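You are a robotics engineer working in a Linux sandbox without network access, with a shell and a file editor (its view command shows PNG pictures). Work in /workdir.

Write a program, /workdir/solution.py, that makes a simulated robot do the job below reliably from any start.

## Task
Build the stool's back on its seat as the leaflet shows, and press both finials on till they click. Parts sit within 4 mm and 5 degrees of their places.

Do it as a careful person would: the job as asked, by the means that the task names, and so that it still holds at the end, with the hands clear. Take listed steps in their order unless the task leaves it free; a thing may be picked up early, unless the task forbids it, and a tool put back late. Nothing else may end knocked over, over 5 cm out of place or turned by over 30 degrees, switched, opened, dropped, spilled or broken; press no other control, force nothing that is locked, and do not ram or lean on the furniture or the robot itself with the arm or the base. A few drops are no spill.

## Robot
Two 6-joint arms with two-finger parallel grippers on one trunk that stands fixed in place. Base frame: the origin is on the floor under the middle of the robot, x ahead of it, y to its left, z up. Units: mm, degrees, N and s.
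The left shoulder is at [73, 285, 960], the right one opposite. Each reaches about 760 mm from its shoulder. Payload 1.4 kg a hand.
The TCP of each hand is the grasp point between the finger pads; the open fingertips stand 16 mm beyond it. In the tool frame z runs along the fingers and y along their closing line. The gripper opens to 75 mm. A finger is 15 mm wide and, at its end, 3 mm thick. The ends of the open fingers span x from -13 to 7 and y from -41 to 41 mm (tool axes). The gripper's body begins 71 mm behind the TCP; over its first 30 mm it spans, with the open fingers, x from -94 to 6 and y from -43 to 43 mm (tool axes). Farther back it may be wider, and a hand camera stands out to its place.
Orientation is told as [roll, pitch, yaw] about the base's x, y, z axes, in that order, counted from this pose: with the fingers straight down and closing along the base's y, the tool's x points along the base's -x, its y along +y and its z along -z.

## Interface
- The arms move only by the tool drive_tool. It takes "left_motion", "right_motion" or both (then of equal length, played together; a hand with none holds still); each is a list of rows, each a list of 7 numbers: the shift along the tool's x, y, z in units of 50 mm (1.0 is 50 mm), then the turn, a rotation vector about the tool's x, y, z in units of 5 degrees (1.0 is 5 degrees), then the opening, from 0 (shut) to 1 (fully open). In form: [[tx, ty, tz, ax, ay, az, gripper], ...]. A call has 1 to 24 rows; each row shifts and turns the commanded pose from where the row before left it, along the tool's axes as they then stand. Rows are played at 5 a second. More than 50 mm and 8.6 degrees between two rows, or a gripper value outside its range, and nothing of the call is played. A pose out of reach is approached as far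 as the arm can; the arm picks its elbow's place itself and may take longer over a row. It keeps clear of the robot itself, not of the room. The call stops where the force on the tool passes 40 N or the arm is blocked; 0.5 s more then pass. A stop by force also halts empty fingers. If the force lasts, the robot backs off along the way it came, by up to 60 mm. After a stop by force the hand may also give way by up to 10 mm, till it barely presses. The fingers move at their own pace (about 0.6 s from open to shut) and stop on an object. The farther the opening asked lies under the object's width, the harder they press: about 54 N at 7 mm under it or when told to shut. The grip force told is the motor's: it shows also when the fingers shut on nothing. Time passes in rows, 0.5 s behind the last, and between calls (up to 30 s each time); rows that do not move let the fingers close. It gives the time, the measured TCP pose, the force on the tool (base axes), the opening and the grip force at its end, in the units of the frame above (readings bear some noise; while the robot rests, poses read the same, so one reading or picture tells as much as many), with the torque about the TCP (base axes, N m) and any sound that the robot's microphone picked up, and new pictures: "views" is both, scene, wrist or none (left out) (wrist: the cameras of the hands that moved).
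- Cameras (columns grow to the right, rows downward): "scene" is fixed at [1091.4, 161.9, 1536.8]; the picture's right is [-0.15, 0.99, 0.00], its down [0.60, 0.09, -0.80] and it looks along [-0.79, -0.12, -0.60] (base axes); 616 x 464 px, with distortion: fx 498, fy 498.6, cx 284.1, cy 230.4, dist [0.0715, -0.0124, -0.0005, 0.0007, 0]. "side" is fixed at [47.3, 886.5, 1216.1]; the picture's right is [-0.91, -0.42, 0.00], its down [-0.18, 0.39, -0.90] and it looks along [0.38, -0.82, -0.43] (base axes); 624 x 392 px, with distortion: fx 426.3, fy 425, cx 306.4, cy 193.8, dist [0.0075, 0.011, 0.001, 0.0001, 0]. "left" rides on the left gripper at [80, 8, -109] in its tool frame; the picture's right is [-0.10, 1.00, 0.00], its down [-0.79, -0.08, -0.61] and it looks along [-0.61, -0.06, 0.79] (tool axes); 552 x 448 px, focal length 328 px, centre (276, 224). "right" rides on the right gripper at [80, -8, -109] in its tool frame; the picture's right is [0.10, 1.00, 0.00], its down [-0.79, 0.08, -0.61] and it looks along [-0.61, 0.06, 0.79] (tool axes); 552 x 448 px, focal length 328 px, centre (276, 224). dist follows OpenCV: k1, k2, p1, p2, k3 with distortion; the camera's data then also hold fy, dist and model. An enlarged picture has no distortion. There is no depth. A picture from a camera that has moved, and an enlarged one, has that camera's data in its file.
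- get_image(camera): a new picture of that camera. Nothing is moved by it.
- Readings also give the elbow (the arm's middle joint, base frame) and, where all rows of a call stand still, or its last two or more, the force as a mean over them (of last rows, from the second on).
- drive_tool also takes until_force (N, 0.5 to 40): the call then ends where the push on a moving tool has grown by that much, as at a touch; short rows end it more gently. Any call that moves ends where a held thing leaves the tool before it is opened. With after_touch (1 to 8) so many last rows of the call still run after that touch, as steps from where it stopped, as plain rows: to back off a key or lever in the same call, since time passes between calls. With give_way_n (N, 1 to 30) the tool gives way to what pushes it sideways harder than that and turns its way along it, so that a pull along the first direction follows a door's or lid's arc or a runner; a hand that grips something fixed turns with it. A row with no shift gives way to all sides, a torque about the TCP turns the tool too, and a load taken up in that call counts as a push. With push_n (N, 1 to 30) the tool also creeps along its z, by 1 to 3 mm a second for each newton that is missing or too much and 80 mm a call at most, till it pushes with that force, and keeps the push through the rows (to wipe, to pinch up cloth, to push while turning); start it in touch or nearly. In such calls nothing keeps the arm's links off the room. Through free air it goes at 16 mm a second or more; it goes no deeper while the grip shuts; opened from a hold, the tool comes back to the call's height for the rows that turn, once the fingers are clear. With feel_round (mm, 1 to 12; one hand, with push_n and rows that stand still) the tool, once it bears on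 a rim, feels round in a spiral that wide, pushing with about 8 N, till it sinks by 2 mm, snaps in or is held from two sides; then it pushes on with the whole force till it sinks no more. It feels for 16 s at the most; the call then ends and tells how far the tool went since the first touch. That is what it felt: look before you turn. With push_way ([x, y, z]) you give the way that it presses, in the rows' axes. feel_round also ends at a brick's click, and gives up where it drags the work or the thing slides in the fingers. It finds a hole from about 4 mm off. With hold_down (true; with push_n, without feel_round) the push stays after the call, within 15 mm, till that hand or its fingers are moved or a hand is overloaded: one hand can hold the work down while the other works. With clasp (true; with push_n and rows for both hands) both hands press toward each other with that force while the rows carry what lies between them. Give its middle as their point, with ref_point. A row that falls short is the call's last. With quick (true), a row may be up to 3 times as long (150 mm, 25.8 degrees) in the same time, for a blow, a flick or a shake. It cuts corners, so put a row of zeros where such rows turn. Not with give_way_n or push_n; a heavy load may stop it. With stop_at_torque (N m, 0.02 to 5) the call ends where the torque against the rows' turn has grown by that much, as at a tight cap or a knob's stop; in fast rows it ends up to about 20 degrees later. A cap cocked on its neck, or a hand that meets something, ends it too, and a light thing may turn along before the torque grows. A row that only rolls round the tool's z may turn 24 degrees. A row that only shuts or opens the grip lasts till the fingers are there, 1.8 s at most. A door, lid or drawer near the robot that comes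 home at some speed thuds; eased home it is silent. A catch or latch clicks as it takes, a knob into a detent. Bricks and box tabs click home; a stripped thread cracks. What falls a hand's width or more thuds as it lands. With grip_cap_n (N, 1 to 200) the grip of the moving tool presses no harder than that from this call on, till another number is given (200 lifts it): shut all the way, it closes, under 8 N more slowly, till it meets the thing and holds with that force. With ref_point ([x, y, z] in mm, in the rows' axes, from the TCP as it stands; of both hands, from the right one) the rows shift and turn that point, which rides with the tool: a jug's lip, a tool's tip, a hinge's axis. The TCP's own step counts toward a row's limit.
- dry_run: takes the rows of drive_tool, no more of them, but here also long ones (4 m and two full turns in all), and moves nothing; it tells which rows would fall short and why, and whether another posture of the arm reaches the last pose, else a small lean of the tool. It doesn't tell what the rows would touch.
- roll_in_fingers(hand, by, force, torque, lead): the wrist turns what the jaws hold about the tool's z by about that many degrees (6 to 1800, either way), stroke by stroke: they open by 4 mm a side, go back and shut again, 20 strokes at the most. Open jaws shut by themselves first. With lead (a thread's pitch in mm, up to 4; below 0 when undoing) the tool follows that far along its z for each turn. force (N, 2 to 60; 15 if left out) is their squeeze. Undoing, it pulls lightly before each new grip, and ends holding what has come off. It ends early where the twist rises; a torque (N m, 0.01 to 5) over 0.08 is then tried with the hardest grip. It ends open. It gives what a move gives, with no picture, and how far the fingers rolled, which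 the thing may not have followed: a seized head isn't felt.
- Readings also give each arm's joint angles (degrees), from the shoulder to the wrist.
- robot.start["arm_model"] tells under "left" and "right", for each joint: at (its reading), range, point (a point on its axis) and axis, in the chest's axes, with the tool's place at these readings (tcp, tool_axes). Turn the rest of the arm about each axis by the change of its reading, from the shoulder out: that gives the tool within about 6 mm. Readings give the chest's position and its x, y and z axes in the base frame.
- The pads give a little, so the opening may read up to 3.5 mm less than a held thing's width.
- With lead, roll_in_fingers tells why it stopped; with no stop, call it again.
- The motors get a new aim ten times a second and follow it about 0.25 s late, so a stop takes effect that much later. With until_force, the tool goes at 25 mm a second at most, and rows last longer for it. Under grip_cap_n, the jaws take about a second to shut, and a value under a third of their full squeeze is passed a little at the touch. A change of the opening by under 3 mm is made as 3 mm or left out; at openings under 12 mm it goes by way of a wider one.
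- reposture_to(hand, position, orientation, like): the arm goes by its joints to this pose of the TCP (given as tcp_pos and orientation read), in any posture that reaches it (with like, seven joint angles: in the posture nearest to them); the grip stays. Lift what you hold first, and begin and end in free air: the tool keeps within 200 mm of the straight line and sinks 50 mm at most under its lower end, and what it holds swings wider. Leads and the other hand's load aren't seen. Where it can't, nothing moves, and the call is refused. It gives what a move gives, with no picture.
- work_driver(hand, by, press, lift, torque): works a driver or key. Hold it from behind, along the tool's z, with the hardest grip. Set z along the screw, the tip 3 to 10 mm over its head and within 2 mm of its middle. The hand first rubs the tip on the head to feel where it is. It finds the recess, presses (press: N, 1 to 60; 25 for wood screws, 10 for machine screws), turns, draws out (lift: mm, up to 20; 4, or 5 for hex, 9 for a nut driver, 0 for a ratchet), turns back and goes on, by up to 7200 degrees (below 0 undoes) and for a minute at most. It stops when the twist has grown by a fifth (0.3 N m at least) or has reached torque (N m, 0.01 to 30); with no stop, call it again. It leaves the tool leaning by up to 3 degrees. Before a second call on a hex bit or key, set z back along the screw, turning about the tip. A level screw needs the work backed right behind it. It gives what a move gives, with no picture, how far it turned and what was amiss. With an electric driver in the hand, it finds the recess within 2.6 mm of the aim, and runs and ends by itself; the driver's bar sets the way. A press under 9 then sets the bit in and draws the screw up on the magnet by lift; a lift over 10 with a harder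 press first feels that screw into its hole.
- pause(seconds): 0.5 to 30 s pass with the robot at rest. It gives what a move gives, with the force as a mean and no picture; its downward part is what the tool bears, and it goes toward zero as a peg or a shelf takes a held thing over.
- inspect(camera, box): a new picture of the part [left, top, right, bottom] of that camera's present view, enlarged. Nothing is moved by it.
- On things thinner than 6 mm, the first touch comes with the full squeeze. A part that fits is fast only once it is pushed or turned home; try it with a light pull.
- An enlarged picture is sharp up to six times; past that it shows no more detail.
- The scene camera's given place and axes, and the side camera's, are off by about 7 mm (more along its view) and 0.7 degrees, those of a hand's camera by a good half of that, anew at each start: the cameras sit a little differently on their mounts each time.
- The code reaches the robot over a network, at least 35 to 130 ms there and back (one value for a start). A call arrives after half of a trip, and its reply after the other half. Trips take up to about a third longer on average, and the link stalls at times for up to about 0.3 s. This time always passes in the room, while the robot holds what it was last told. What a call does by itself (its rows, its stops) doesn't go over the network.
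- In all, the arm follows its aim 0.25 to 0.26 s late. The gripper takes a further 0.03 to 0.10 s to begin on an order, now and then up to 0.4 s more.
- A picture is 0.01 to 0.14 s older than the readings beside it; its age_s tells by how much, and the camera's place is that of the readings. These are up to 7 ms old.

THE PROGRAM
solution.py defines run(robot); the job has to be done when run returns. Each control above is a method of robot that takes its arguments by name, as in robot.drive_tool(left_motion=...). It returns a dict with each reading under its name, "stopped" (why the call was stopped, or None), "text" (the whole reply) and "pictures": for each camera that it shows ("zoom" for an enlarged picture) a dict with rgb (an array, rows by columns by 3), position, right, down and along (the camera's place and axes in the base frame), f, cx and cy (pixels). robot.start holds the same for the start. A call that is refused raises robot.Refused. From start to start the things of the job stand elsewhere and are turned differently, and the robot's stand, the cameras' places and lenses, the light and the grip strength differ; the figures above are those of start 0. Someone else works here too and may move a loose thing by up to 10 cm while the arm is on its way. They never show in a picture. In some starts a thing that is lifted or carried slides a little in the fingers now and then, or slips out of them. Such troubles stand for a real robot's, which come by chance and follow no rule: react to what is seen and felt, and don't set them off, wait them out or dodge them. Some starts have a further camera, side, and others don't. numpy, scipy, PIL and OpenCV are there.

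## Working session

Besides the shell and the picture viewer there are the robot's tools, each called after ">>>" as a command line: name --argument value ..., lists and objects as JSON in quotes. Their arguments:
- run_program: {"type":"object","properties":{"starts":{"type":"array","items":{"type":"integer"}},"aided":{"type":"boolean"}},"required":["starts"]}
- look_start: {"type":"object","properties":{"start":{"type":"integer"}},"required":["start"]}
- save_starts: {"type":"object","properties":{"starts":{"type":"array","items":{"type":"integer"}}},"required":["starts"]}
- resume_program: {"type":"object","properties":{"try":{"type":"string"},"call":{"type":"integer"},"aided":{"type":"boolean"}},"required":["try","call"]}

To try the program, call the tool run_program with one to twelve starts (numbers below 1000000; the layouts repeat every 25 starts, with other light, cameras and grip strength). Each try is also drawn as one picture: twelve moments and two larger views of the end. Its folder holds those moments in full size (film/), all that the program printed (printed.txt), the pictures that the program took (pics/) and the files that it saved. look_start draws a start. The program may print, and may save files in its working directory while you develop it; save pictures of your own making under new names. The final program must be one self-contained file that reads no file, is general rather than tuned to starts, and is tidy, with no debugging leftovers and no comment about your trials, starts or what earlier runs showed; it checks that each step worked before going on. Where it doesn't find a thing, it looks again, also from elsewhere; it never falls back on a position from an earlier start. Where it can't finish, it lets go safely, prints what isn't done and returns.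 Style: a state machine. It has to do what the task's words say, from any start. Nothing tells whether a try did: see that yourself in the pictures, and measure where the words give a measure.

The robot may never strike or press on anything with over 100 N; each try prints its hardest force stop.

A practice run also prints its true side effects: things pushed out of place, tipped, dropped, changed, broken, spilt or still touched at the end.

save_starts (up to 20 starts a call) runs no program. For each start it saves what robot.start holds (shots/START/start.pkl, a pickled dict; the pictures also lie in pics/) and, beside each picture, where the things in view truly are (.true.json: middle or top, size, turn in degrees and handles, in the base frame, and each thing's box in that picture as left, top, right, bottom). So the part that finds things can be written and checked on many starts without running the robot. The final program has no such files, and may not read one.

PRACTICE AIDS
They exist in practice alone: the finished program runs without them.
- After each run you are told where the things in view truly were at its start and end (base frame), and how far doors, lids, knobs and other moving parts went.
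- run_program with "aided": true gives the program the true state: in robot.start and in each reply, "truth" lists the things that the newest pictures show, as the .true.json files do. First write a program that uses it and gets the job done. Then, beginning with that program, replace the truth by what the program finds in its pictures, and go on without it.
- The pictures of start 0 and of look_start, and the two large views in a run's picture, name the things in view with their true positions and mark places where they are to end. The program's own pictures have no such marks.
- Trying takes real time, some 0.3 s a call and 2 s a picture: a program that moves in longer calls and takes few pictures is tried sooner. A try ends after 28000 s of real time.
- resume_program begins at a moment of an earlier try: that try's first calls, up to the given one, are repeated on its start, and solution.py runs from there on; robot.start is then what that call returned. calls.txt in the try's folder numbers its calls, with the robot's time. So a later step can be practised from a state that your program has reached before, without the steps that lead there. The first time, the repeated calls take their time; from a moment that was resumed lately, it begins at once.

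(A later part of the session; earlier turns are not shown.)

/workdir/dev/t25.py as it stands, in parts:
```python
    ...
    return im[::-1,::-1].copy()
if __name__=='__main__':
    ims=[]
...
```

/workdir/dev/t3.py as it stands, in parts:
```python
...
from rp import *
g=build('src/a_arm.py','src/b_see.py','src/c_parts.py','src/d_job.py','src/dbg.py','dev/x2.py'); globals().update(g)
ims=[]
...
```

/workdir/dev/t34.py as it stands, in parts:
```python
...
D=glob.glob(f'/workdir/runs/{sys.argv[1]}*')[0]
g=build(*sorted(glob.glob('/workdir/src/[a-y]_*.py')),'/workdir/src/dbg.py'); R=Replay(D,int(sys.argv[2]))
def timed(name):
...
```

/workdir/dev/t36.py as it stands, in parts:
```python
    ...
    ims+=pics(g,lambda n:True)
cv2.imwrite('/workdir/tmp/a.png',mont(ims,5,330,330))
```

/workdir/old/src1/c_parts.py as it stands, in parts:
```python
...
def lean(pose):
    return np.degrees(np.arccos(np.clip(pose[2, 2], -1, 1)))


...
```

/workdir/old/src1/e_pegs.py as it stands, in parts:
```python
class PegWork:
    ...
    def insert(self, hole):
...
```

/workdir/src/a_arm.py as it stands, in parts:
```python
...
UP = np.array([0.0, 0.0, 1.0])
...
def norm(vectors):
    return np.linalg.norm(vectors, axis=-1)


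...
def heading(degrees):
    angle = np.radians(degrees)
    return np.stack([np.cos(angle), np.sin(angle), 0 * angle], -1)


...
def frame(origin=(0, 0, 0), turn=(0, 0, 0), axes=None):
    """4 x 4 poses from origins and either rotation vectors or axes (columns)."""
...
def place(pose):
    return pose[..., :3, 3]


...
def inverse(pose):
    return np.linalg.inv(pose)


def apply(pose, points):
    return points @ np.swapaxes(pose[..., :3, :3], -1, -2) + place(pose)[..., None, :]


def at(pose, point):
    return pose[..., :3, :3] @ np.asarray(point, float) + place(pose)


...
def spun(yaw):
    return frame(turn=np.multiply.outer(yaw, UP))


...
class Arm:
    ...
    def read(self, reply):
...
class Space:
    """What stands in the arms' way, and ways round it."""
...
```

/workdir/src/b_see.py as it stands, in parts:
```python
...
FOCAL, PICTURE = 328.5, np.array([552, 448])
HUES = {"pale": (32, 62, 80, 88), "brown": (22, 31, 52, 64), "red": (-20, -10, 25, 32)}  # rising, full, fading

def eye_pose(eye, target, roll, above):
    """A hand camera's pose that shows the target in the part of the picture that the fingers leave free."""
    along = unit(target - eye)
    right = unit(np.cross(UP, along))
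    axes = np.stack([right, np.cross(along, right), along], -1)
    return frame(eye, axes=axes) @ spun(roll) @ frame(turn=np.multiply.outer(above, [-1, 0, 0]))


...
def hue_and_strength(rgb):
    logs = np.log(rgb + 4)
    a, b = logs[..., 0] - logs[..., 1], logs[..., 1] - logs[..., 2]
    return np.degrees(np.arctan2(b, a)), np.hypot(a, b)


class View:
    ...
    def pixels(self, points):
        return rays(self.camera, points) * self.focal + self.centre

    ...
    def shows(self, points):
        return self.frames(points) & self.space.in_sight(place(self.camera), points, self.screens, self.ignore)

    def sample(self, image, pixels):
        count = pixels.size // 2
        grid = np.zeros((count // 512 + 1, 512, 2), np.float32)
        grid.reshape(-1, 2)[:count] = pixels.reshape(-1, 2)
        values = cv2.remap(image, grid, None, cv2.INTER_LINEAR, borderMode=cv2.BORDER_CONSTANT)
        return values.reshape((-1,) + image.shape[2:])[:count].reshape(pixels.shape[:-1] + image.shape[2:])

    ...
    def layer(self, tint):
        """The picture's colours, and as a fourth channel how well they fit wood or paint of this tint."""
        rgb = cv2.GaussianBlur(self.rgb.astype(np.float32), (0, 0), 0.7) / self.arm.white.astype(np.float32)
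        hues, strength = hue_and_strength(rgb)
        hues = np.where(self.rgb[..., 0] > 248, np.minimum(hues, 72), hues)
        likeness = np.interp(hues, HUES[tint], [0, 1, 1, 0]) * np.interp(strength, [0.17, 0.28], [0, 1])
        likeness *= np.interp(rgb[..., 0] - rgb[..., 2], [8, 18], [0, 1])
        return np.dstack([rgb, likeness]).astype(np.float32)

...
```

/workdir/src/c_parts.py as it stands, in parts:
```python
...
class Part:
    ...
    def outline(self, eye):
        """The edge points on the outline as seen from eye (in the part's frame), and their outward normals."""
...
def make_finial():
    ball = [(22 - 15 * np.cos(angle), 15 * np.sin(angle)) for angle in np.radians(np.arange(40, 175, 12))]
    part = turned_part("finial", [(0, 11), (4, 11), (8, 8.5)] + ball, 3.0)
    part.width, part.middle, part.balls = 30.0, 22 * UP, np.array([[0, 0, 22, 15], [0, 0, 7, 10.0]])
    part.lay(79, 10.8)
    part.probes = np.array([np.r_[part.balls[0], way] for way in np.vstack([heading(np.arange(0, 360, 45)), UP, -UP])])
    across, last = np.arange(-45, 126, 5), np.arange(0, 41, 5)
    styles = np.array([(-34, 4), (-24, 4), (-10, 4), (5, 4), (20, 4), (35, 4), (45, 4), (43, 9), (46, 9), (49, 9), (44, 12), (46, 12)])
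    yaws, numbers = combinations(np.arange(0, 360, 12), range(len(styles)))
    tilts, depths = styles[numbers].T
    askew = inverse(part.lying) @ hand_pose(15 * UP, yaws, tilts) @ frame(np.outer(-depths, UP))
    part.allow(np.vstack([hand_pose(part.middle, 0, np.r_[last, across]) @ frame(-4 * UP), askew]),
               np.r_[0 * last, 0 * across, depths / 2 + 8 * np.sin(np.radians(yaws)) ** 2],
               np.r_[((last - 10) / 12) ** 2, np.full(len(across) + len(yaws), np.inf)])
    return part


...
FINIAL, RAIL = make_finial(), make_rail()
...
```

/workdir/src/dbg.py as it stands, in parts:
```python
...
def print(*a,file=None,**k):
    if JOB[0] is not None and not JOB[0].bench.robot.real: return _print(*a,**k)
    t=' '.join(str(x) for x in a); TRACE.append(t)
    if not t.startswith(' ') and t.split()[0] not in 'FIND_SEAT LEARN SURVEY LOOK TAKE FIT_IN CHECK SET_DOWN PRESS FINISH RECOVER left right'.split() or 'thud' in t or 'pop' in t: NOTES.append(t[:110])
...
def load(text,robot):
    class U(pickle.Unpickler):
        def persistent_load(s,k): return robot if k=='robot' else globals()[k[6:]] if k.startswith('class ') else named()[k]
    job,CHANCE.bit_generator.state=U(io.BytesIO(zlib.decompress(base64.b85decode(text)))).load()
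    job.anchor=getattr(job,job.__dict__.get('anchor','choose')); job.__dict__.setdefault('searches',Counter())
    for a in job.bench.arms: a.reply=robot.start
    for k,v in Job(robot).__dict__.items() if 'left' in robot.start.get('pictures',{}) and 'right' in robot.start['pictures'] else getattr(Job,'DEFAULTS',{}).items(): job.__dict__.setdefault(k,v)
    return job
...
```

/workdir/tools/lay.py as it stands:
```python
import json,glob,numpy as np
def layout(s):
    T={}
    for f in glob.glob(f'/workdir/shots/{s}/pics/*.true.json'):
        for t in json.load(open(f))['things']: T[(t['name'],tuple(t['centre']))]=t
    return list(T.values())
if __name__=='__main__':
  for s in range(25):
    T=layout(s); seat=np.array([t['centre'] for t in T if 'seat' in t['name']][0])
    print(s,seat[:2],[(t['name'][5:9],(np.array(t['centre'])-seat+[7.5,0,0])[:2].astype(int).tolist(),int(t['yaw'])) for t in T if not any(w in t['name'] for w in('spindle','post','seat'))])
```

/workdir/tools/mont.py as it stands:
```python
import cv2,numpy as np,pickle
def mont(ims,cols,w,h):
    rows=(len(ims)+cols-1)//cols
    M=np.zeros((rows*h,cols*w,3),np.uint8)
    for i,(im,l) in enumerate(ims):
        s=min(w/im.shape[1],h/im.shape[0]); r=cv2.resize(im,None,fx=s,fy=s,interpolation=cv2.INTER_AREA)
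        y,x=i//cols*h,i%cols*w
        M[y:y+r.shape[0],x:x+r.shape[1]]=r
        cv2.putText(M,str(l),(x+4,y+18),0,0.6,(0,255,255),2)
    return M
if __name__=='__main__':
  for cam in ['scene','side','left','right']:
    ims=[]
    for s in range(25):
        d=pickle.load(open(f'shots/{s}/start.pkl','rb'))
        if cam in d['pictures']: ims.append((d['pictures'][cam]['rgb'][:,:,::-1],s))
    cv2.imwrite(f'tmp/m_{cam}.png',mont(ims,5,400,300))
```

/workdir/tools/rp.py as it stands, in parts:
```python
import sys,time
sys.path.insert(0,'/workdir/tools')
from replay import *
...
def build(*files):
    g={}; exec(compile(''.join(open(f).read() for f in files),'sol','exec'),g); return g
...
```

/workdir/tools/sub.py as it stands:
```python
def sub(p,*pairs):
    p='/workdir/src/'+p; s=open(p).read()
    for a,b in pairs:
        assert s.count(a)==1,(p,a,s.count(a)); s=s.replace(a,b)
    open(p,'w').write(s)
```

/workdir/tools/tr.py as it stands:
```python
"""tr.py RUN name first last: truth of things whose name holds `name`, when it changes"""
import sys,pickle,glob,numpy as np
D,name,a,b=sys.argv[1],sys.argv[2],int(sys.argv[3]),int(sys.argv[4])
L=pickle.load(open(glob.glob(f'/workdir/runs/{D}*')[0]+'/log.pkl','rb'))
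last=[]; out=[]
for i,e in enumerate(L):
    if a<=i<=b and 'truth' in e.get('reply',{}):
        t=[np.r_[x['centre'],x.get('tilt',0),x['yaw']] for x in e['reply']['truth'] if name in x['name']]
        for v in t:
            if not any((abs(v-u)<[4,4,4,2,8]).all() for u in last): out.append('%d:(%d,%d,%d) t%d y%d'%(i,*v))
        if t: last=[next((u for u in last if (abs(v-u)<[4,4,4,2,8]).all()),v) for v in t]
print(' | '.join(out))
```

```bash
cd /workdir && cat > dev/fin.py <<'E'


POSTURES = np.concatenate([spun(np.linspace(0, 360, int(30 * np.sin(np.radians(tilt))) + 1, endpoint=False))
                           @ frame(turn=[0, tilt, 0]) for tilt in np.r_[0:79:13.2, np.linspace(79, 180, 8)]])


def match_postures(view, middle, reach):
    """How well the view shows a finial in each of the POSTURES within reach of middle, and where its ball then is."""
    eye, half, step = place(view.camera), 28, 1.0
    axes = eye_pose(eye, middle, 0, 0)[:3, :3]
    offsets = np.stack(np.meshgrid(*[np.arange(-half - reach, half + reach + 1)] * 2), -1) * step
    points = middle + offsets @ axes[:, :2].T
    colours = view.sample(view.layer("pale"), view.pixels(points))
    coarse = view.shows(points[::3, ::3].reshape(-1, 3)).reshape(len(points[::3]), -1).astype(np.float32)
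    shown = cv2.resize(coarse, points.shape[:2])
    wood = np.clip((colours[..., 3] - (np.percentile(colours[..., 3], 60).clip(0, 0.6) + 1) / 2) / 0.2, -1, 1)
    wood = (wood * shown * np.interp(colours[..., 0], [30, 55], [0, 1])).astype(np.float32)
    light = np.log(colours[..., 0] + 12)

    def shape(pose, *rings):
        """The filled outline of rings round the finial's axis, each given by its height and radius."""
        rim = np.vstack([(height - 22) * UP + radius * heading(np.arange(0, 360, 20)) for height, radius in rings])
        rim = rim @ pose[:3, :3].T @ axes
        rim = rim[:, :2] / (1 + rim[:, 2:] / norm(middle - eye)) / step + half
        canvas = np.zeros((2 * half + 1,) * 2, np.uint8)
        return cv2.fillConvexPoly(canvas, cv2.convexHull((16 * rim).astype(np.int32)), 255, cv2.LINE_AA, 4) / np.float32(255)

    ball = np.clip(15.3 - norm(offsets[reach:-reach, reach:-reach]), 0, 1).astype(np.float32)
    scores, middles = [], []
    for pose in POSTURES:
        match = cv2.matchTemplate(wood, np.maximum(ball, shape(pose, (0, 10.5), (4, 10.5), (11, 8.5))), cv2.TM_CCORR)
        facing = pose[:3, 2] @ axes[:, 2] - 0.2
        if facing > 0:  # its underside shows, with the dark bore
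            bore = shape(pose, (0, 4))
            rim = shape(pose, (0, 10)) - shape(pose, (0, 6))
            darkness = cv2.matchTemplate(light, rim / rim.sum() - bore / bore.sum(), cv2.TM_CCORR)
            match += BORE * facing * np.clip(darkness / 0.25 - 0.7, -1, 1)
        row, column = np.unravel_index(match.argmax(), match.shape)
        scores.append(match.max())
        middles.append(points[row + half, column + half])
    return np.array(scores), np.array(middles)
BORE=80
E
cat > dev/t38.py <<'E'
import sys; sys.path.insert(0,'/workdir/tools')
from rp import *
g=build(*sorted(glob.glob('src/[a-y]_*.py')),*(['dev/fin.py'] if 'def match_postures' not in open('src/c_parts.py').read() else [])); globals().update({k:v for k,v in g.items() if not k.startswith('__')})
class A: pass
class V(View):
    def __init__(s,d):
        s.__dict__.update({k:d[k] for k in('rgb','focal','centre','screens','ignore')}); s.cam=d['camera']; s.correction=np.eye(4); s.arm=A(); s.arm.white=d['white']; s.arm.name=d['name']; s.space=Space([]); s.space.boxes=d['boxes']; s.space.things=d['things']
    camera=property(lambda s:s.correction@s.cam)
def data():
    for f in 'AB': yield from pickle.load(open(f'tmp/fin{f}.pkl','rb'))
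def crop(v,pose,label,size=170):
    c=v.pixels(at(pose,FINIAL.middle)[None])[0]; k=size/(62*v.focal/norm(place(v.camera)-at(pose,FINIAL.middle))); M=np.array([[k,0,size/2-k*c[0]],[0,k,size/2-k*c[1]]])
    im=cv2.warpAffine(np.ascontiguousarray(v.rgb[:,:,::-1]),M,(size,size))
    p,_=FINIAL.outline(place(inverse(pose)@v.camera))
    for x in v.pixels(apply(pose,p))@M[:,:2].T+M[:,2]: cv2.circle(im,tuple((x*16).astype(int).tolist()),8,(0,255,0),-1,cv2.LINE_AA,4)
    im=im[::-1,::-1].copy(); cv2.putText(im,label,(2,12),0,.4,(0,255,255),1); return im,''
if __name__=='__main__':
    ims=[]; t0=time.time(); n=0
    for i,d in enumerate(data()):
        if d['state']!=sys.argv[1]: continue
        v=V(d['views'][0]); m=at(d['fit'][0],FINIAL.middle); s,mid=match_postures(v,m,16); n+=1
        L=lean(POSTURES); pr=np.where((L<1)|(abs(L-79)<1),0,np.where(L>79,-25,-80)) if d['state']!='fit_in' else 0*L
        k=(s+pr).argmax(); pose=frame(mid[k])@POSTURES[k]@frame(-FINIAL.middle)
        ang=np.degrees(np.arccos(np.clip(POSTURES[:,:3,2]@POSTURES[k,:3,2],-1,1))); margin=(s+pr)[k]-(s+pr)[ang>40].max()
        old=np.degrees(np.arccos(np.clip(d['fit'][0][:3,2]@pose[:3,2],-1,1)))
        bad=d['tilt'] is not None and abs(d['tilt']-L[k])>20
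        if bad or old>22 or margin<15: ims.append(crop(v,pose,'%d %s t%s L%d s%d m%d o%d'%(i,'BAD'*int(bad),d['tilt'],L[k],s[k],margin,old),200))
    print(n,len(ims),(time.time()-t0)/n)
    cv2.imwrite('tmp/a.png',mont(ims[:48],8,200,200))
E
rm -f tmp/a.png; python dev/t38.py look
```

```text
66 26 1.5118793285254277
```

View /workdir/tmp/a.png

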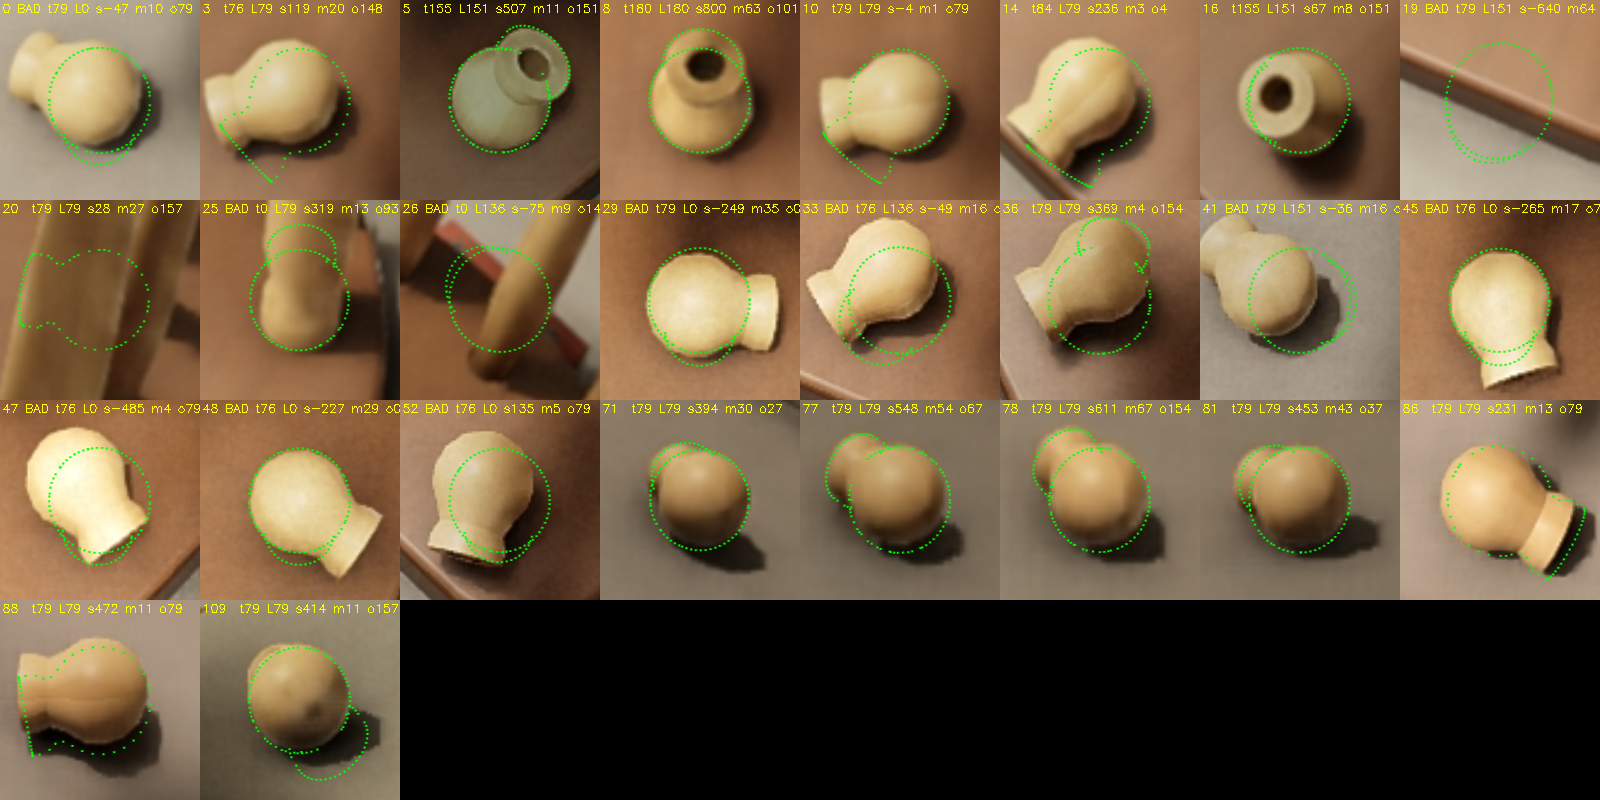

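```bash
cd /workdir && cat > dev/t39.py <<'E'
import sys; sys.path.insert(0,'/workdir/dev')
from t38 import *
ims=[]; D=list(data())
for i in [0,3,10,29,33,41,45,47,86,88,109,71]:
    d=D[i]; v=V(d['views'][0]); pose=d['fit'][0]
    c=v.pixels(at(pose,FINIAL.middle)[None])[0]; size=130; k=size/(62*v.focal/norm(place(v.camera)-at(pose,FINIAL.middle))); M=np.array([[k,0,size/2-k*c[0]],[0,k,size/2-k*c[1]]])
    lay=cv2.warpAffine(v.layer('pale'),M,(size,size))[::-1,::-1]; h,s=hue_and_strength(lay[...,:3])
    G=lambda x:cv2.cvtColor((x.clip(0,1)*255).astype(np.uint8),cv2.COLOR_GRAY2BGR)
    ims.append((np.vstack([lay[...,2::-1].clip(0,255).astype(np.uint8),G(lay[...,3]),cv2.applyColorMap((((h-20)/90).clip(0,1)*255).astype(np.uint8),cv2.COLORMAP_JET),cv2.applyColorMap(((s/0.8).clip(0,1)*255).astype(np.uint8),cv2.COLORMAP_JET)]),i))
    print(i,d['run'],(v.arm.white*100).round(),'mid',lay[65,65,:3].round(),round(h[65,65]),s[65,65].round(2),'corner',lay[10,120,:3].round(),round(h[10,120]),s[10,120].round(2))
cv2.imwrite('tmp/a.png',mont(ims,12,130,520))
E
rm -f tmp/a.png; python dev/t39.py
```

```text
0 024_start108 [109. 102.  89.] mid [201. 192. 154.] 78 0.22 corner [148. 148. 147.] 93 0.01
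3 024_start108 [109. 102.  89.] mid [196. 191. 157.] 82 0.19 corner [141. 108.  85.] 42 0.35
10 024_start108 [109. 102.  89.] mid [202. 197. 173.] 78 0.13 corner [117.  83.  58.] 46 0.47
29 024_start110 [109. 102.  89.] mid [222. 224. 219.] 111 0.02 corner [64. 42. 28.] 42 0.54
33 024_start110 [109. 101.  90.] mid [215. 209. 184.] 78 0.13 corner [148. 112.  86.] 43 0.38
41 024_start110 [109. 101.  90.] mid [189. 183. 159.] 76 0.14 corner [153. 152. 153.] -29 0.0
45 024_start110 [109. 102.  89.] mid [221. 223. 215.] 103 0.03 corner [79. 52. 36.] 39 0.52
47 024_start110 [109. 102.  89.] mid [233. 246. 244.] 170 0.05 corner [135.  94.  69.] 41 0.46
86 024_start5 [114. 100.  86.] mid [208. 201. 165.] 80 0.19 corner [58. 54. 48.] 53 0.13
88 024_start5 [114. 100.  86.] mid [147. 121.  82.] 64 0.42 corner [149. 150. 152.] -123 0.01
109 024_start107 [112. 103.  85.] mid [149. 129. 100.] 60 0.28 corner [137. 137. 135.] 76 0.01
71 024_start20 [113. 101.  86.] mid [140. 119.  85.] 64 0.36 corner [91. 88. 83.] 62 0.06
```

View /workdir/tmp/a.png

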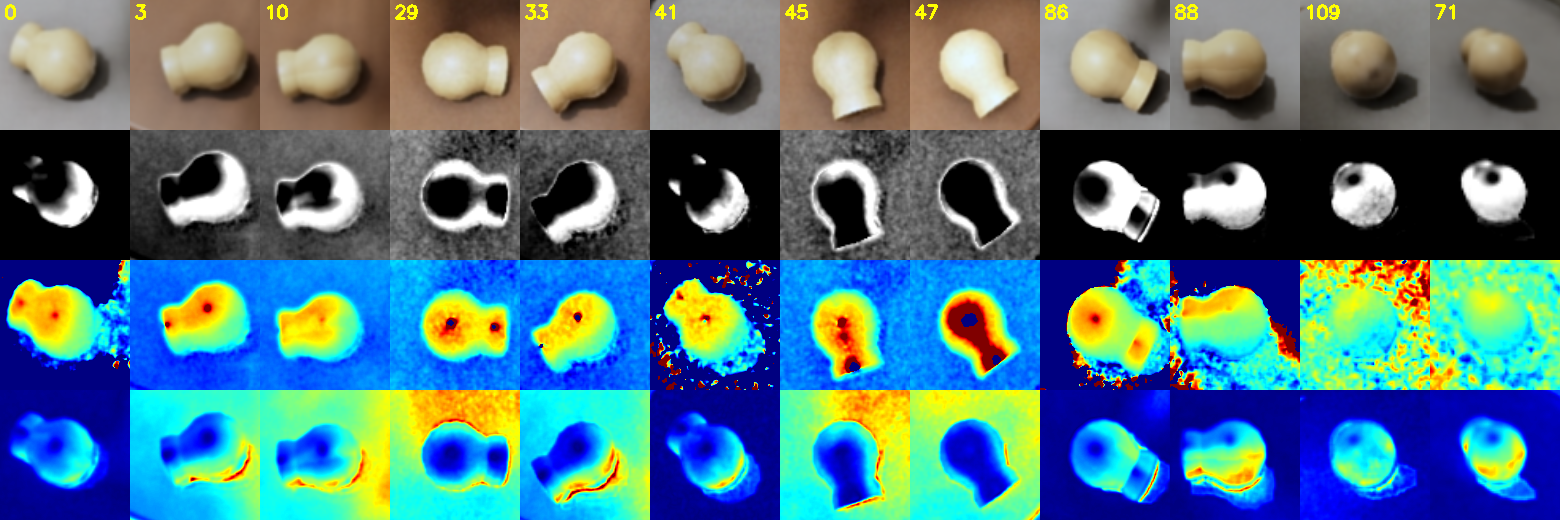

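```bash
cd /workdir && cat > dev/t40.py <<'E'
import sys; sys.path.insert(0,'/workdir/dev')
from t38 import *
F=[];T=[];S=[]
for i,d in enumerate(data()):
    if d['state']=='fit_in' or (d['off'] or 0)>25 or i in(19,20,25,26): continue
    v=V(d['views'][0]); m=at(d['fit'][0],FINIAL.middle); ax=eye_pose(place(v.camera),m,0,0)[:3,:3]
    o=np.stack(np.meshgrid(*[np.arange(-45,46)]*2),-1).reshape(-1,2)*1.0; r=norm(o); P=m+o@ax[:,:2].T
    c=v.sample(v.layer('pale'),v.pixels(P))[:,:3]; sh=v.shows(P)
    F.append(c[(r<9)&sh]); (T if m[2]<0 else S).append(c[(r>32)&sh][::8])
F,T,S=map(np.vstack,(F,T,S))
for name,X in(('finial',F),('table',T),('seat',S)):
    h,s=hue_and_strength(X); print(name)
    if name=='table': X,h,s=X[s<0.3],h[s<0.3],s[s<0.3]
    if name=='seat': X,h,s=X[s>0.1],h[s>0.1],s[s>0.1]
    for lo in range(40,250,25):
        k=(X[:,0]>=lo)&(X[:,0]<lo+25)
        if k.sum()>20: print('  R',lo,k.sum(),'hue',np.percentile(h[k],[3,50,97]).round(),'str',np.percentile(s[k],[3,15,50,85,97]).round(2),'R-B',np.percentile((X[:,0]-X[:,2])[k],[3,15,50,85,97]).round())
E
python dev/t40.py
```

```text
finial
  R 40 937 hue [42. 54. 62.] str [0.37 0.46 0.54 0.62 0.7 ] R-B [24. 27. 31. 35. 40.]
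  R 65 2866 hue [46. 56. 63.] str [0.32 0.4  0.51 0.59 0.67] R-B [29. 35. 42. 47. 53.]
  R 90 2818 hue [52. 61. 65.] str [0.3  0.38 0.47 0.58 0.67] R-B [36. 43. 50. 58. 63.]
  R 115 2134 hue [57. 63. 71.] str [0.28 0.35 0.42 0.48 0.55] R-B [41. 49. 57. 63. 68.]
  R 140 3069 hue [59. 65. 81.] str [0.21 0.29 0.36 0.42 0.47] R-B [33. 51. 60. 67. 72.]
  R 165 5166 hue [63. 69. 81.] str [0.15 0.21 0.29 0.35 0.41] R-B [31. 42. 56. 66. 74.]
  R 190 6975 hue [69. 79. 94.] str [0.06 0.12 0.2  0.27 0.31] R-B [11. 26. 42. 57. 67.]
  R 215 2422 hue [-162.   84.  159.] str [0.02 0.04 0.08 0.16 0.23] R-B [-13.  -0.  18.  39.  54.]
table
  R 40 755 hue [-164.   55.   90.] str [0.02 0.06 0.12 0.19 0.23] R-B [-10.   2.   8.  12.  18.]
  R 65 1067 hue [21. 58. 85.] str [0.03 0.06 0.1  0.16 0.21] R-B [ 3.  6. 10. 15. 19.]
  R 90 2448 hue [ 6. 57. 80.] str [0.02 0.04 0.06 0.12 0.16] R-B [ 2.  5.  8. 15. 18.]
  R 115 5658 hue [-101.   61.  136.] str [0.   0.01 0.03 0.04 0.06] R-B [-1.  1.  5.  7.  9.]
  R 140 4919 hue [-156.  -50.  144.] str [0.   0.01 0.01 0.02 0.05] R-B [-5. -3. -0.  3.  9.]
  R 165 1705 hue [-155. -109.   64.] str [0.   0.01 0.01 0.02 0.06] R-B [-7. -5. -2. -0. 12.]
seat
  R 40 4137 hue [18. 38. 49.] str [0.13 0.37 0.51 0.58 0.66] R-B [ 9. 20. 28. 34. 38.]
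  R 65 4254 hue [15. 38. 89.] str [0.13 0.27 0.51 0.57 0.74] R-B [-8. 25. 40. 47. 52.]
  R 90 3824 hue [28. 42. 75.] str [0.12 0.35 0.47 0.54 0.6 ] R-B [-5. 42. 51. 57. 62.]
  R 115 6024 hue [37. 44. 63.] str [0.18 0.34 0.42 0.48 0.54] R-B [27. 52. 59. 66. 71.]
  R 140 7757 hue [34. 43. 49.] str [0.19 0.26 0.35 0.42 0.49] R-B [37. 48. 61. 69. 77.]
  R 165 2406 hue [31. 42. 50.] str [0.13 0.17 0.28 0.37 0.45] R-B [29. 38. 57. 71. 81.]
```

```bash
cd /workdir && cp -r src src_024 && PYTHONPATH=tools python - <<'E'
from sub import sub
sub('b_see.py',('''HUES = {"pale": (32, 62, 80, 88), "brown": (22, 31, 52, 64), "red": (-20, -10, 25, 32)}  # rising, full, fading''',
'''HUES = {"pale": (32, 62, 80, 88), "glossy": (41, 57, 95, 110),  # hues at which a tint's likeness rises and fades
        "brown": (22, 31, 52, 64), "red": (-20, -10, 25, 32)}'''),
('''        likeness = np.interp(hues, HUES[tint], [0, 1, 1, 0]) * np.interp(strength, [0.17, 0.28], [0, 1])
        likeness *= np.interp(rgb[..., 0] - rgb[..., 2], [8, 18], [0, 1])
''','''        if tint == "glossy":  # the camera washes out what is bright
            strength *= np.interp(rgb[..., 0], [130, 200], [1, 2.5])
        likeness = np.interp(hues, HUES[tint], [0, 1, 1, 0]) * np.interp(strength, [0.17, 0.28], [0, 1])
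        likeness *= np.interp(rgb[..., 0] - rgb[..., 2], [8, 18], [0, 1])
        if tint == "glossy":
            likeness = np.maximum(likeness, np.interp(rgb[..., 1], [185, 205], [0, 1]))
'''))
sub('c_parts.py',('''    part.width, part.middle, part.balls = 30.0,''','''    part.tint = "glossy"
    part.width, part.middle, part.balls = 30.0,'''))
E
sed -i 's/view.layer("pale")/view.layer("glossy")/; s/wood = np.clip((colours.*$/wood = np.clip((colours[..., 3] - 0.5) \/ 0.35, -1, 1)/' dev/fin.py; rm -f tmp/a.png; python dev/t38.py look
```

```text
66 21 1.454616741700606
```

View /workdir/tmp/a.png

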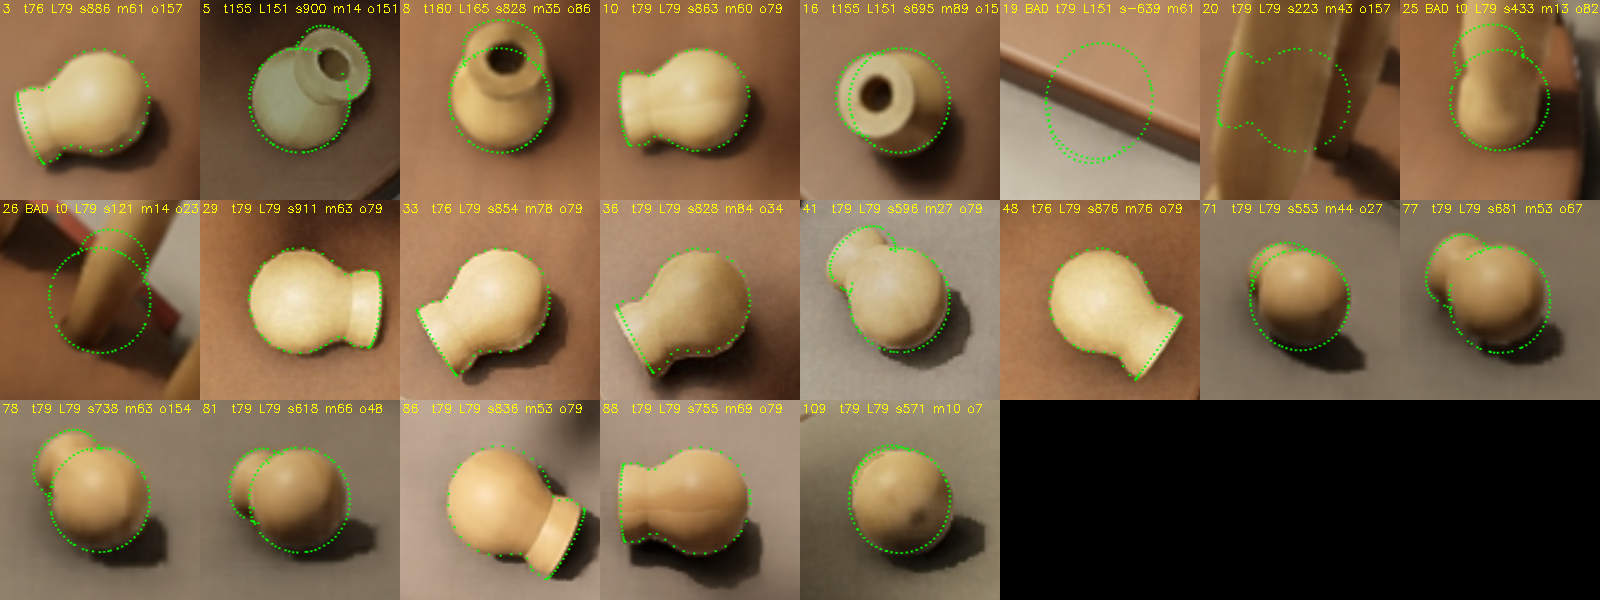

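```bash
cd /workdir && rm -f tmp/a.png; python dev/t38.py take; cp tmp/a.png tmp/b.png; python dev/t38.py fit_in; python -c "
import cv2,numpy as np
cv2.imwrite('tmp/a.png',np.vstack([cv2.imread('tmp/b.png'),cv2.imread('tmp/a.png')]))"
```

```text
51 26 1.4551931315777349
29 19 1.4789577681442787
```

View /workdir/tmp/a.png

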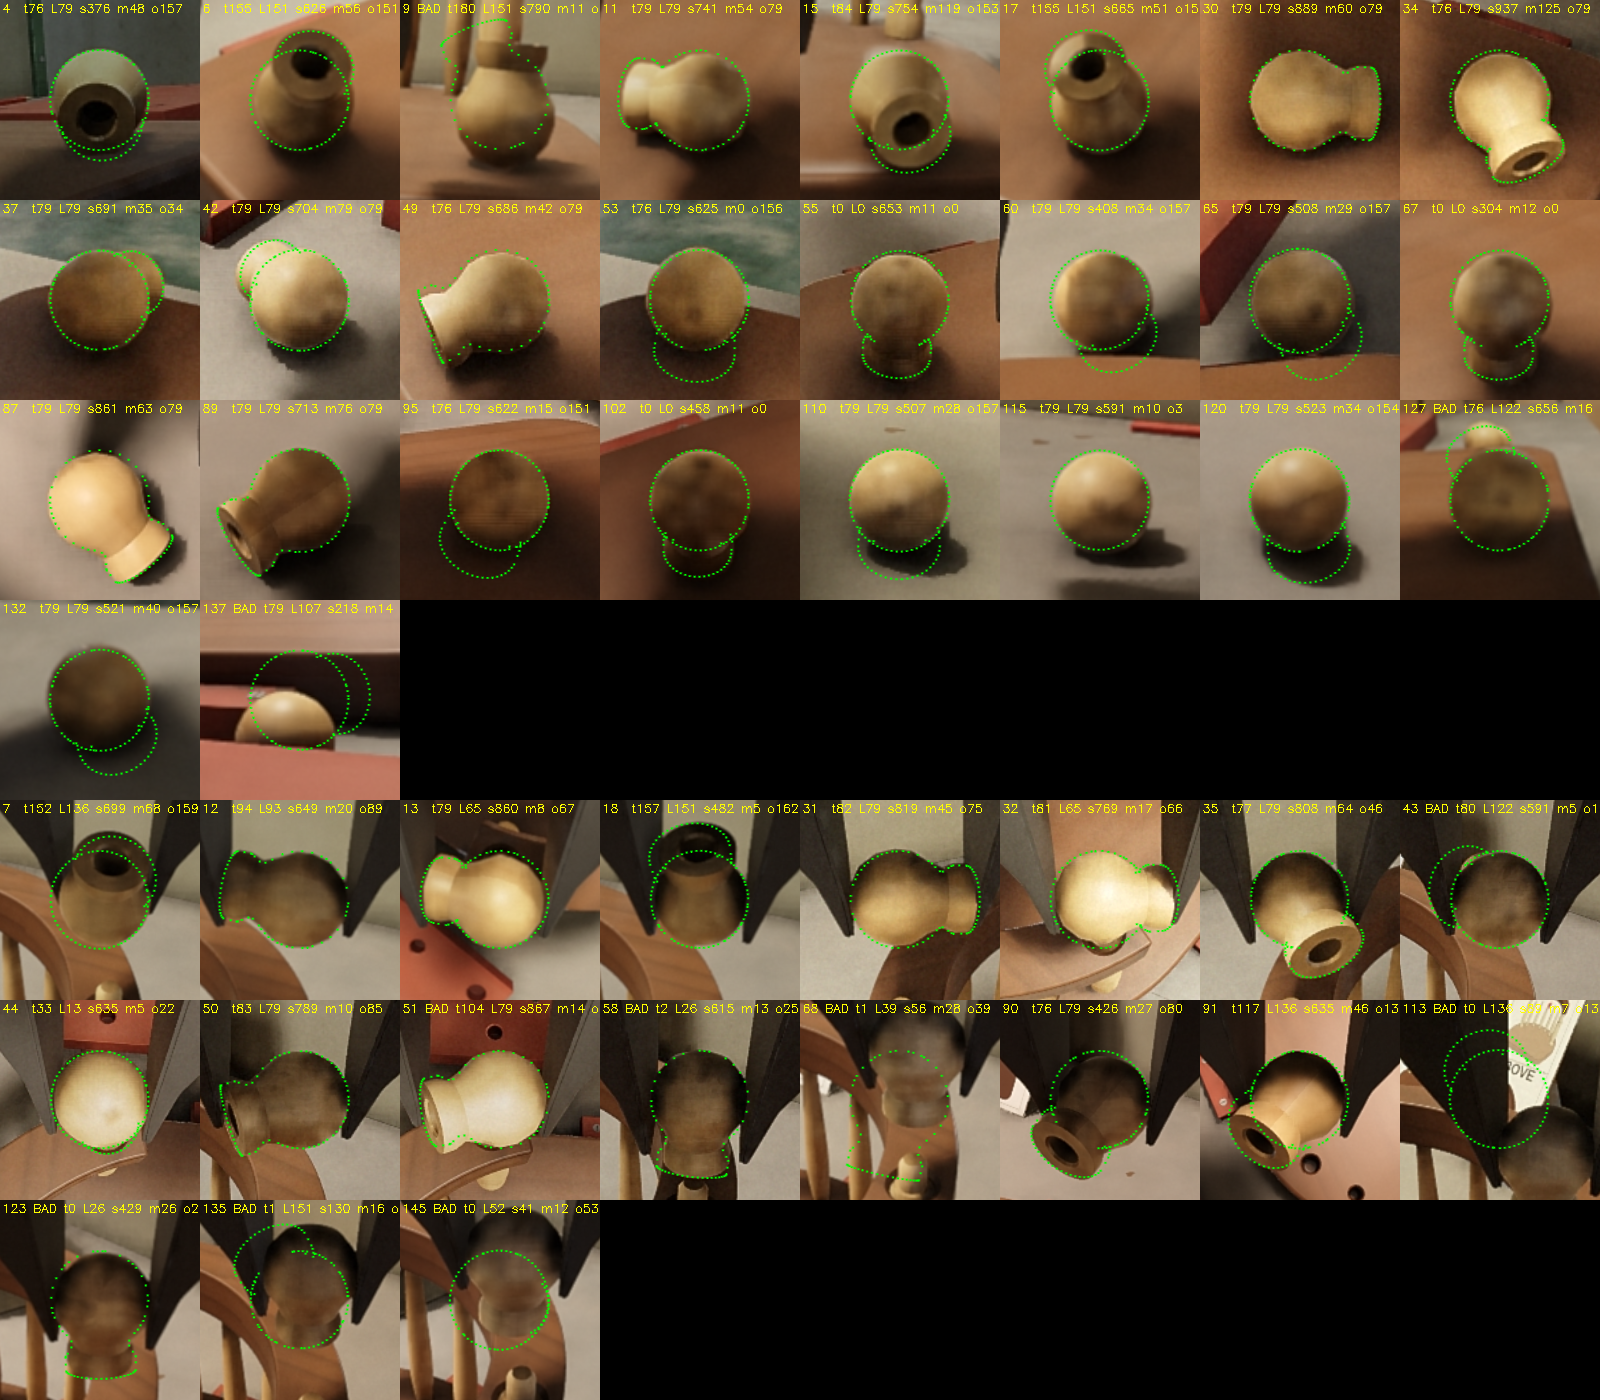

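```bash
cd /workdir && cat tools/kin.py dev/t33.py; grep -v "^SEARCH" runs/024_start20/trace.txt | awk '/CHECK/{last=NR} {a[NR]=$0} END{for(i=last;i<=NR;i++) print a[i]}' | cut -c1-170 | tail -42 | head -30
```

```text
"""kin.py [layouts]: runs the job's planning and routing on a kinematic stand-in with perfect perception"""
import sys,pickle,io,contextlib,time; sys.path.insert(0,'/workdir/tools')
from rp import *; from lay import layout
import glob
def simulate(s,flip=(0,0),moved=None,verbose=False,only=None):
    g=build(*sorted(glob.glob('/workdir/src/[a-y]_*.py'))); globals().update({k:v for k,v in g.items() if k!='run'})
    start=pickle.load(open(f'/workdir/shots/{s}/start.pkl','rb'))
    class Fake:
        class Refused(Exception): pass
        def __init__(r): r.start=start; r.P={n:read_pose(start,n) for n in('left','right')}; r.w={'left':75,'right':75}; r.t=0
        def reply(r):
            d={'stopped':None,'text':'','heard':'snap'}
            for n in r.P:
                d[n+'_tcp_pos']=place(r.P[n]); d[n+'_orientation']=Rotation.from_matrix(r.P[n][:3,:3]*[-1,1,-1]).as_euler('xyz',degrees=True); d[n+'_width']=r.w[n]; d[n+'_joint angles']=[0]*7
            return d
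        def drive_tool(r,left_motion=None,right_motion=None,**o):
            n='left' if left_motion else 'right'
            for w in left_motion or right_motion:
                assert norm(np.array(w[:3]))<=1 and norm(np.array(w[3:6]))<=1.72,w
                r.P[n]=r.P[n]@frame(np.array(w[:3])*50,np.array(w[3:6])*5); r.t+=.2
            r.w[n]=w[6]*75 or job.piece.part.width; r.t+=.6
            return r.reply()
        def pause(r,seconds): r.t+=seconds; return r.reply()
    R=Fake(); job=Job(R); T=layout(s); o=np.array([t['centre'] for t in T if 'seat' in t['name']][0])+[-7.5,0,14]
    for a in job.bench.arms: a.error[:]=0; a.error[SHIFT]=SHOULDERS[a.name]-o
    Arm.drag=lambda s,w:0*w; Arm.bend=lambda s,j,f:np.zeros(6)
    class V:
        def __init__(v,arm): v.arm=arm; v.screens=[]; v.correction=np.eye(4)
    Bench.picture=lambda b,arm,around=None,ignore=():V(arm)
    g['fit']=lambda part,views,pose,*a,**k:(pose,1.); g['settle']=lambda part,views,pose,*a,**k:(pose,1.); g['register']=lambda *a,**k:[]
    job.space.boxes=dict(FIXTURES); job.space.boxes['block 0']=box([-43,-416,TABLE],[148,-224,-3]); job.space.boxes['block 1']=box([-104,-193,TABLE],[-30,-166,-12])
    k=0
    for x,y in [(122.5,-390),(122.5,-250),(-17.5,-250),(122.5,-320),(52.5,-390),(-17.5,-320),(52.5,-250),(52.5,-320)]: job.add(POST if x>100 and y!=-320 else SPINDLE,frame([x,y,RACK_FLOOR])).fresh=True
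    for t in T:
        c=np.array(t['centre'])-o
        if 'rail' in t['name']:
            P=spun(t['yaw']+90); job.add(RAIL,frame([c[0],c[1],TABLE])@P@RAIL.lying)
        elif 'finial' in t['name']:
            if moved is not None: c[:2]=moved[k]
            job.add(FINIAL,frame([c[0],c[1],TABLE])@spun(t['yaw']+180*flip[k])@frame([3.4,0,0])@FINIAL.lying); k+=1
    for a in job.bench.arms: a.sweep(np.array([PARKED]))
    job.anchor=job.choose; job.early=[p for p in job.loose if p.part is FINIAL and job.planner.gets_shut_in(p)]
    if only:
        for goal in GOALS:
            if goal.part.name not in only and not (goal.part is FINIAL) : job.book([p for p in job.loose if p.part is goal.part][0],goal)
        job.early=[]
    log=[]; take=Job.take
    def traced(j):
        m=j.move; log.append('%s%s%.0f%s'%(m.arm.name[0],m.piece.part.name[0].upper(),m.cost,'' if m.stop is None else '*'))
        if verbose: print(m.arm.name,m.piece.name,at(m.piece.pose,m.piece.part.middle).round(),'cost %.0f tilt %d head %d'%(m.cost,(180-lean(m.hand))*(1 if m.hand[2,0]<0 else -1),bearing(m.hand[:3,1])-90),m.goal.name if m.stop is None else (at(m.stop,m.piece.part.middle).round(),round(lean(m.stop))))
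        return take(j)
    Job.search=lambda j:print('SEARCH')
    Job.take=traced; out=io.StringIO(); t0=time.time()
    with contextlib.redirect_stdout(sys.stdout if verbose else out): job.run(job.choose)
    print(s,flip,'placed',len(job.placed),' '.join(log),'t %.0f cpu %.0f'%(R.t,time.time()-t0),dict(Counter(out.getvalue().strip().split('\n'))) if out.getvalue() else '',flush=True)
    return job,g
if __name__=='__main__':
    for s in [int(a) for a in sys.argv[1:] if a.isdigit()] or range(25): simulate(s,(s%2,s//2%2) if 'flip' not in sys.argv else (1-s%2,1-s//2%2),verbose='v' in sys.argv,only=['finial'] if 'fin' in sys.argv else None)
import sys; sys.path.insert(0,'/workdir/tools')
import kin, numpy as np
np.set_printoptions(precision=0,suppress=True,linewidth=200)
real=kin.build
def build(*a):
    g=real(*a); g['Job'].run=lambda s,st:None; return g
kin.build=build
s=int(sys.argv[1]); job,g=kin.simulate(s,(0,0)); globals().update({k:v for k,v in g.items() if k[0]!='_'})
piece=[p for p in job.loose if p.part is FINIAL][int(sys.argv[2])]; m=at(piece.pose,FINIAL.middle); arm=job.bench.right
sp=job.space
def gaps(hands,opening):
    J=arm.solve(np.array([hands,frame(45*UP)@hands,hands@frame([0,0,-50])])); r=room(J).min(0); G=np.full(len(hands),-99.)
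    G[r>4]=sp.clearance(arm,J[:,r>4],opening,ignore=[piece.name,'left','right'],laden=False).min(0); return G
for empty in (0,1):
  if empty: sp.things={}
  for opening in (56,46):
    for roll in (0,10,-10,20,-20):
        yaws,tilts,depths=combinations(np.arange(-180,180,6),np.arange(-45,50,3),[4,8])
        H=hand_pose(m,yaws,tilts)@frame(turn=[roll,0,0])@frame(np.outer(-depths,UP)); G=gaps(H,opening)
        print(empty,opening,roll,' | '.join('%.0f h%d t%d d%d'%(G[k],yaws[k],tilts[k],depths[k]) for k in np.argsort(-G)[:40:8]))
no way was found to move a finial
RECOVER #409 t=948 
LOOK #410 t=956 
   fit finial #413 r [ 338.3 -319.3   -5.9] moved [-0.5  0.9 -0.4] lean 79.0@-123 yaw -123.1 q 0.91
no way was found to move a finial
RECOVER #413 t=960 
LOOK #414 t=968 
   fit finial #417 r [ 340.  -325.2   -6.5] moved [ 0.2  0.1 -0.1] lean 79.0@-122 yaw -122.8 q 0.89
no way was found to move a finial
RECOVER #417 t=974 
LOOK #418 t=981 
   fit finial #421 r [ 342.5 -338.3  -10.3] moved [-0.6 -0.1 -0. ] lean 79.0@-169 yaw -169.8 q 0.95
no way was found to move a finial
RECOVER #421 t=985 
LOOK #422 t=993 
the finial is not where it was
RECOVER #424 t=997 
LOOK #428 t=1004 
   fit finial #431 r [ 352.2 -316.7  -17.3] moved [0.4 0.1 0. ] lean 79.0@-117 yaw -117.1 q 0.92
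no way was found to move a finial
RECOVER #431 t=1008 
LOOK #432 t=1016 
the finial is not where it was
RECOVER #434 t=1021 
LOOK #438 t=1027 
   fit finial #441 r [ 351.7 -315.4  -17.1] moved [ 0.4 -0.2 -0. ] lean 79.0@-117 yaw -117.6 q 0.92
no way was found to move a finial
RECOVER #441 t=1032 
LOOK #442 t=1038 
   fit finial #445 r [ 352.1 -316.1  -18. ] moved [-0.2 -0.1 -0. ] lean 79.0@-117 yaw -117.8 q 0.91
```

```bash
cd /workdir && grep -n -A4 "^TAKE.*finial" runs/024_start20/trace.txt | cut -c1-170; cat dev/t17.py; python tools/tr.py 024_start20 finial 300 400; python - <<'E'
import sys; sys.path.insert(0,'tools')
from lay import layout
import numpy as np
for s in range(25):
    T=layout(s); F=[t for t in T if 'finial' in t['name']]
    d=[np.hypot(t['centre'][0]-60,t['centre'][1]+300) for t in F]
    if max(d)>600: print(s,[(t['centre'][:2],t['yaw']) for t in F],np.round(d))
E
```

```text
151:TAKE #335 t=745 right finial no. 10 at [ 280.8 -366.9  -11.3] cost 113 tilt 55 head 29 -> (array([-112.,   35.,   15.]), 79)
152-   fit finial #338 r [ 268.  -349.2  -18.9] moved [-1.  -0.4 -3.4] lean 79.0@-56 yaw -56.8 q 0.92
153-   approach right 2 miss [-5.6  0.1 -5.2] bias [ 0.1  1.2 -1.2  1.1  0.1 -0.1]
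154-the finial was not gripped
155-RECOVER #342 t=770 
--
162:TAKE #352 t=796 right finial no. 11 at [ -87.  -438.9  -11.2] cost 24 tilt -18 head 45 -> (array([-112.,  -35.,   22.]), 0)
163-   fit finial #355 r [-103.  -453.1  -15.8] moved [-0.8  1.3 -0.4] lean 79.0@45 yaw 45.6 q 0.89
164-   approach right 2 miss [-1.6  0.4 -0.9] bias [-0.1  0.2 -0.6  0.2  0.3 -0.1]
165-SET_DOWN #360 t=828 
166-   release: off [3.7 6.1 3.9] lean 2.4@-119 yaw 52.2 F [-1.  -2.8  4.5] w 27.8
--
169:TAKE #372 t=858 left finial no. 11 at [-106.   -29.5   23.1] cost 5 tilt 20 head -37 -> left finial
170-   fit finial #375 l [-106.7  -30.3    2. ] moved [-0.6 -0.8  0.9] lean 0.0@0 yaw 0.0 q 0.84
171-   approach left 2 miss [-0.2 -0.3  0.2] bias [-0.1 -0.3 -0.3  0.3 -0.2 -0.1]
172-FIT_IN #380 t=877 
173-   fit group #386 l [-2.5 -0.3  0.2] moved [-2.3 -0.9 -0. ] lean 0.2@30 yaw -0.4 q 0.86
import sys,pickle,glob,re
import numpy as np
np.set_printoptions(precision=1,suppress=True,linewidth=200)
g={}; exec(open('/workdir/src/a_arm.py').read(),g); globals().update(g)
D=glob.glob(f'/workdir/runs/{sys.argv[1]}*')[0]; L=pickle.load(open(D+'/log.pkl','rb')); nm=sys.argv[4] if len(sys.argv)>4 else 'right'
side=1 if nm=='right' else -1
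P=read_pose(L[0]['reply'],nm)
J=lambda P:unchain(side,frame(-SHOULDERS[nm])@P)
for n,e in enumerate(L):
    r=e.get('reply',{}); rows=e['kw'].get(nm+'_motion')
    if rows:
        for w in rows: P=P@frame(np.array(w[:3])*50,np.array(w[3:6])*5)
        if r.get('stopped'): P=read_pose(r,nm)
    if int(sys.argv[2])<=n<int(sys.argv[3]) and nm+'_tcp_pos' in r and (rows or e['name']=='pause'):
        M=read_pose(r,nm)
        print(n,e['name'][:5],len(rows or []),'t %.1f'%r['clock'],'q',J(M),'aim-q',J(P)-J(M),'tcp',place(P)-place(M),'F',r.get(nm+'_mean force',r[nm+'_force']),'w',r[nm+'_width'],r.get('stopped') or '')
300:(736,-256,754) t79 y121 | 300:(366,-336,754) t79 y-136 | 342:(798,-224,754) t79 y151 | 359:(363,-335,754) t79 y-88 | 360:(360,-336,798) t80 y-86 | 361:(336,59,807) t4 y-116 | 363:(342,66,787) t2 y-116 | 365:(345,70,787) t2 y-116 | 366:(345,70,786) t0 y-116 | 380:(344,71,830) t0 y-116 | 381:(498,218,985) t1 y-86 | 387:(500,222,965) t1 y-86 | 397:(501,221,950) t1 y-86
7 [([470.0, -417.0], -144.0), ([620.0, -3.0], 55.0)] [426. 634.]
10 [([663.0, -455.0], 136.0), ([336.0, -181.0], 66.0)] [623. 301.]
11 [([344.0, -97.0], 144.0), ([707.0, -106.0], -47.0)] [349. 675.]
12 [([302.0, -522.0], -147.0), ([684.0, -465.0], 178.0)] [328. 645.]
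14 [([651.0, -44.0], -7.0), ([368.0, -159.0], -56.0)] [644. 339.]
16 [([299.0, -260.0], -123.0), ([662.0, -382.0], -111.0)] [242. 608.]
18 [([327.0, -235.0], -127.0), ([722.0, -132.0], 46.0)] [275. 683.]
19 [([732.0, -225.0], 31.0), ([297.0, -344.0], 55.0)] [676. 241.]
20 [([736.0, -256.0], 121.0), ([366.0, -336.0], -136.0)] [677. 308.]
```

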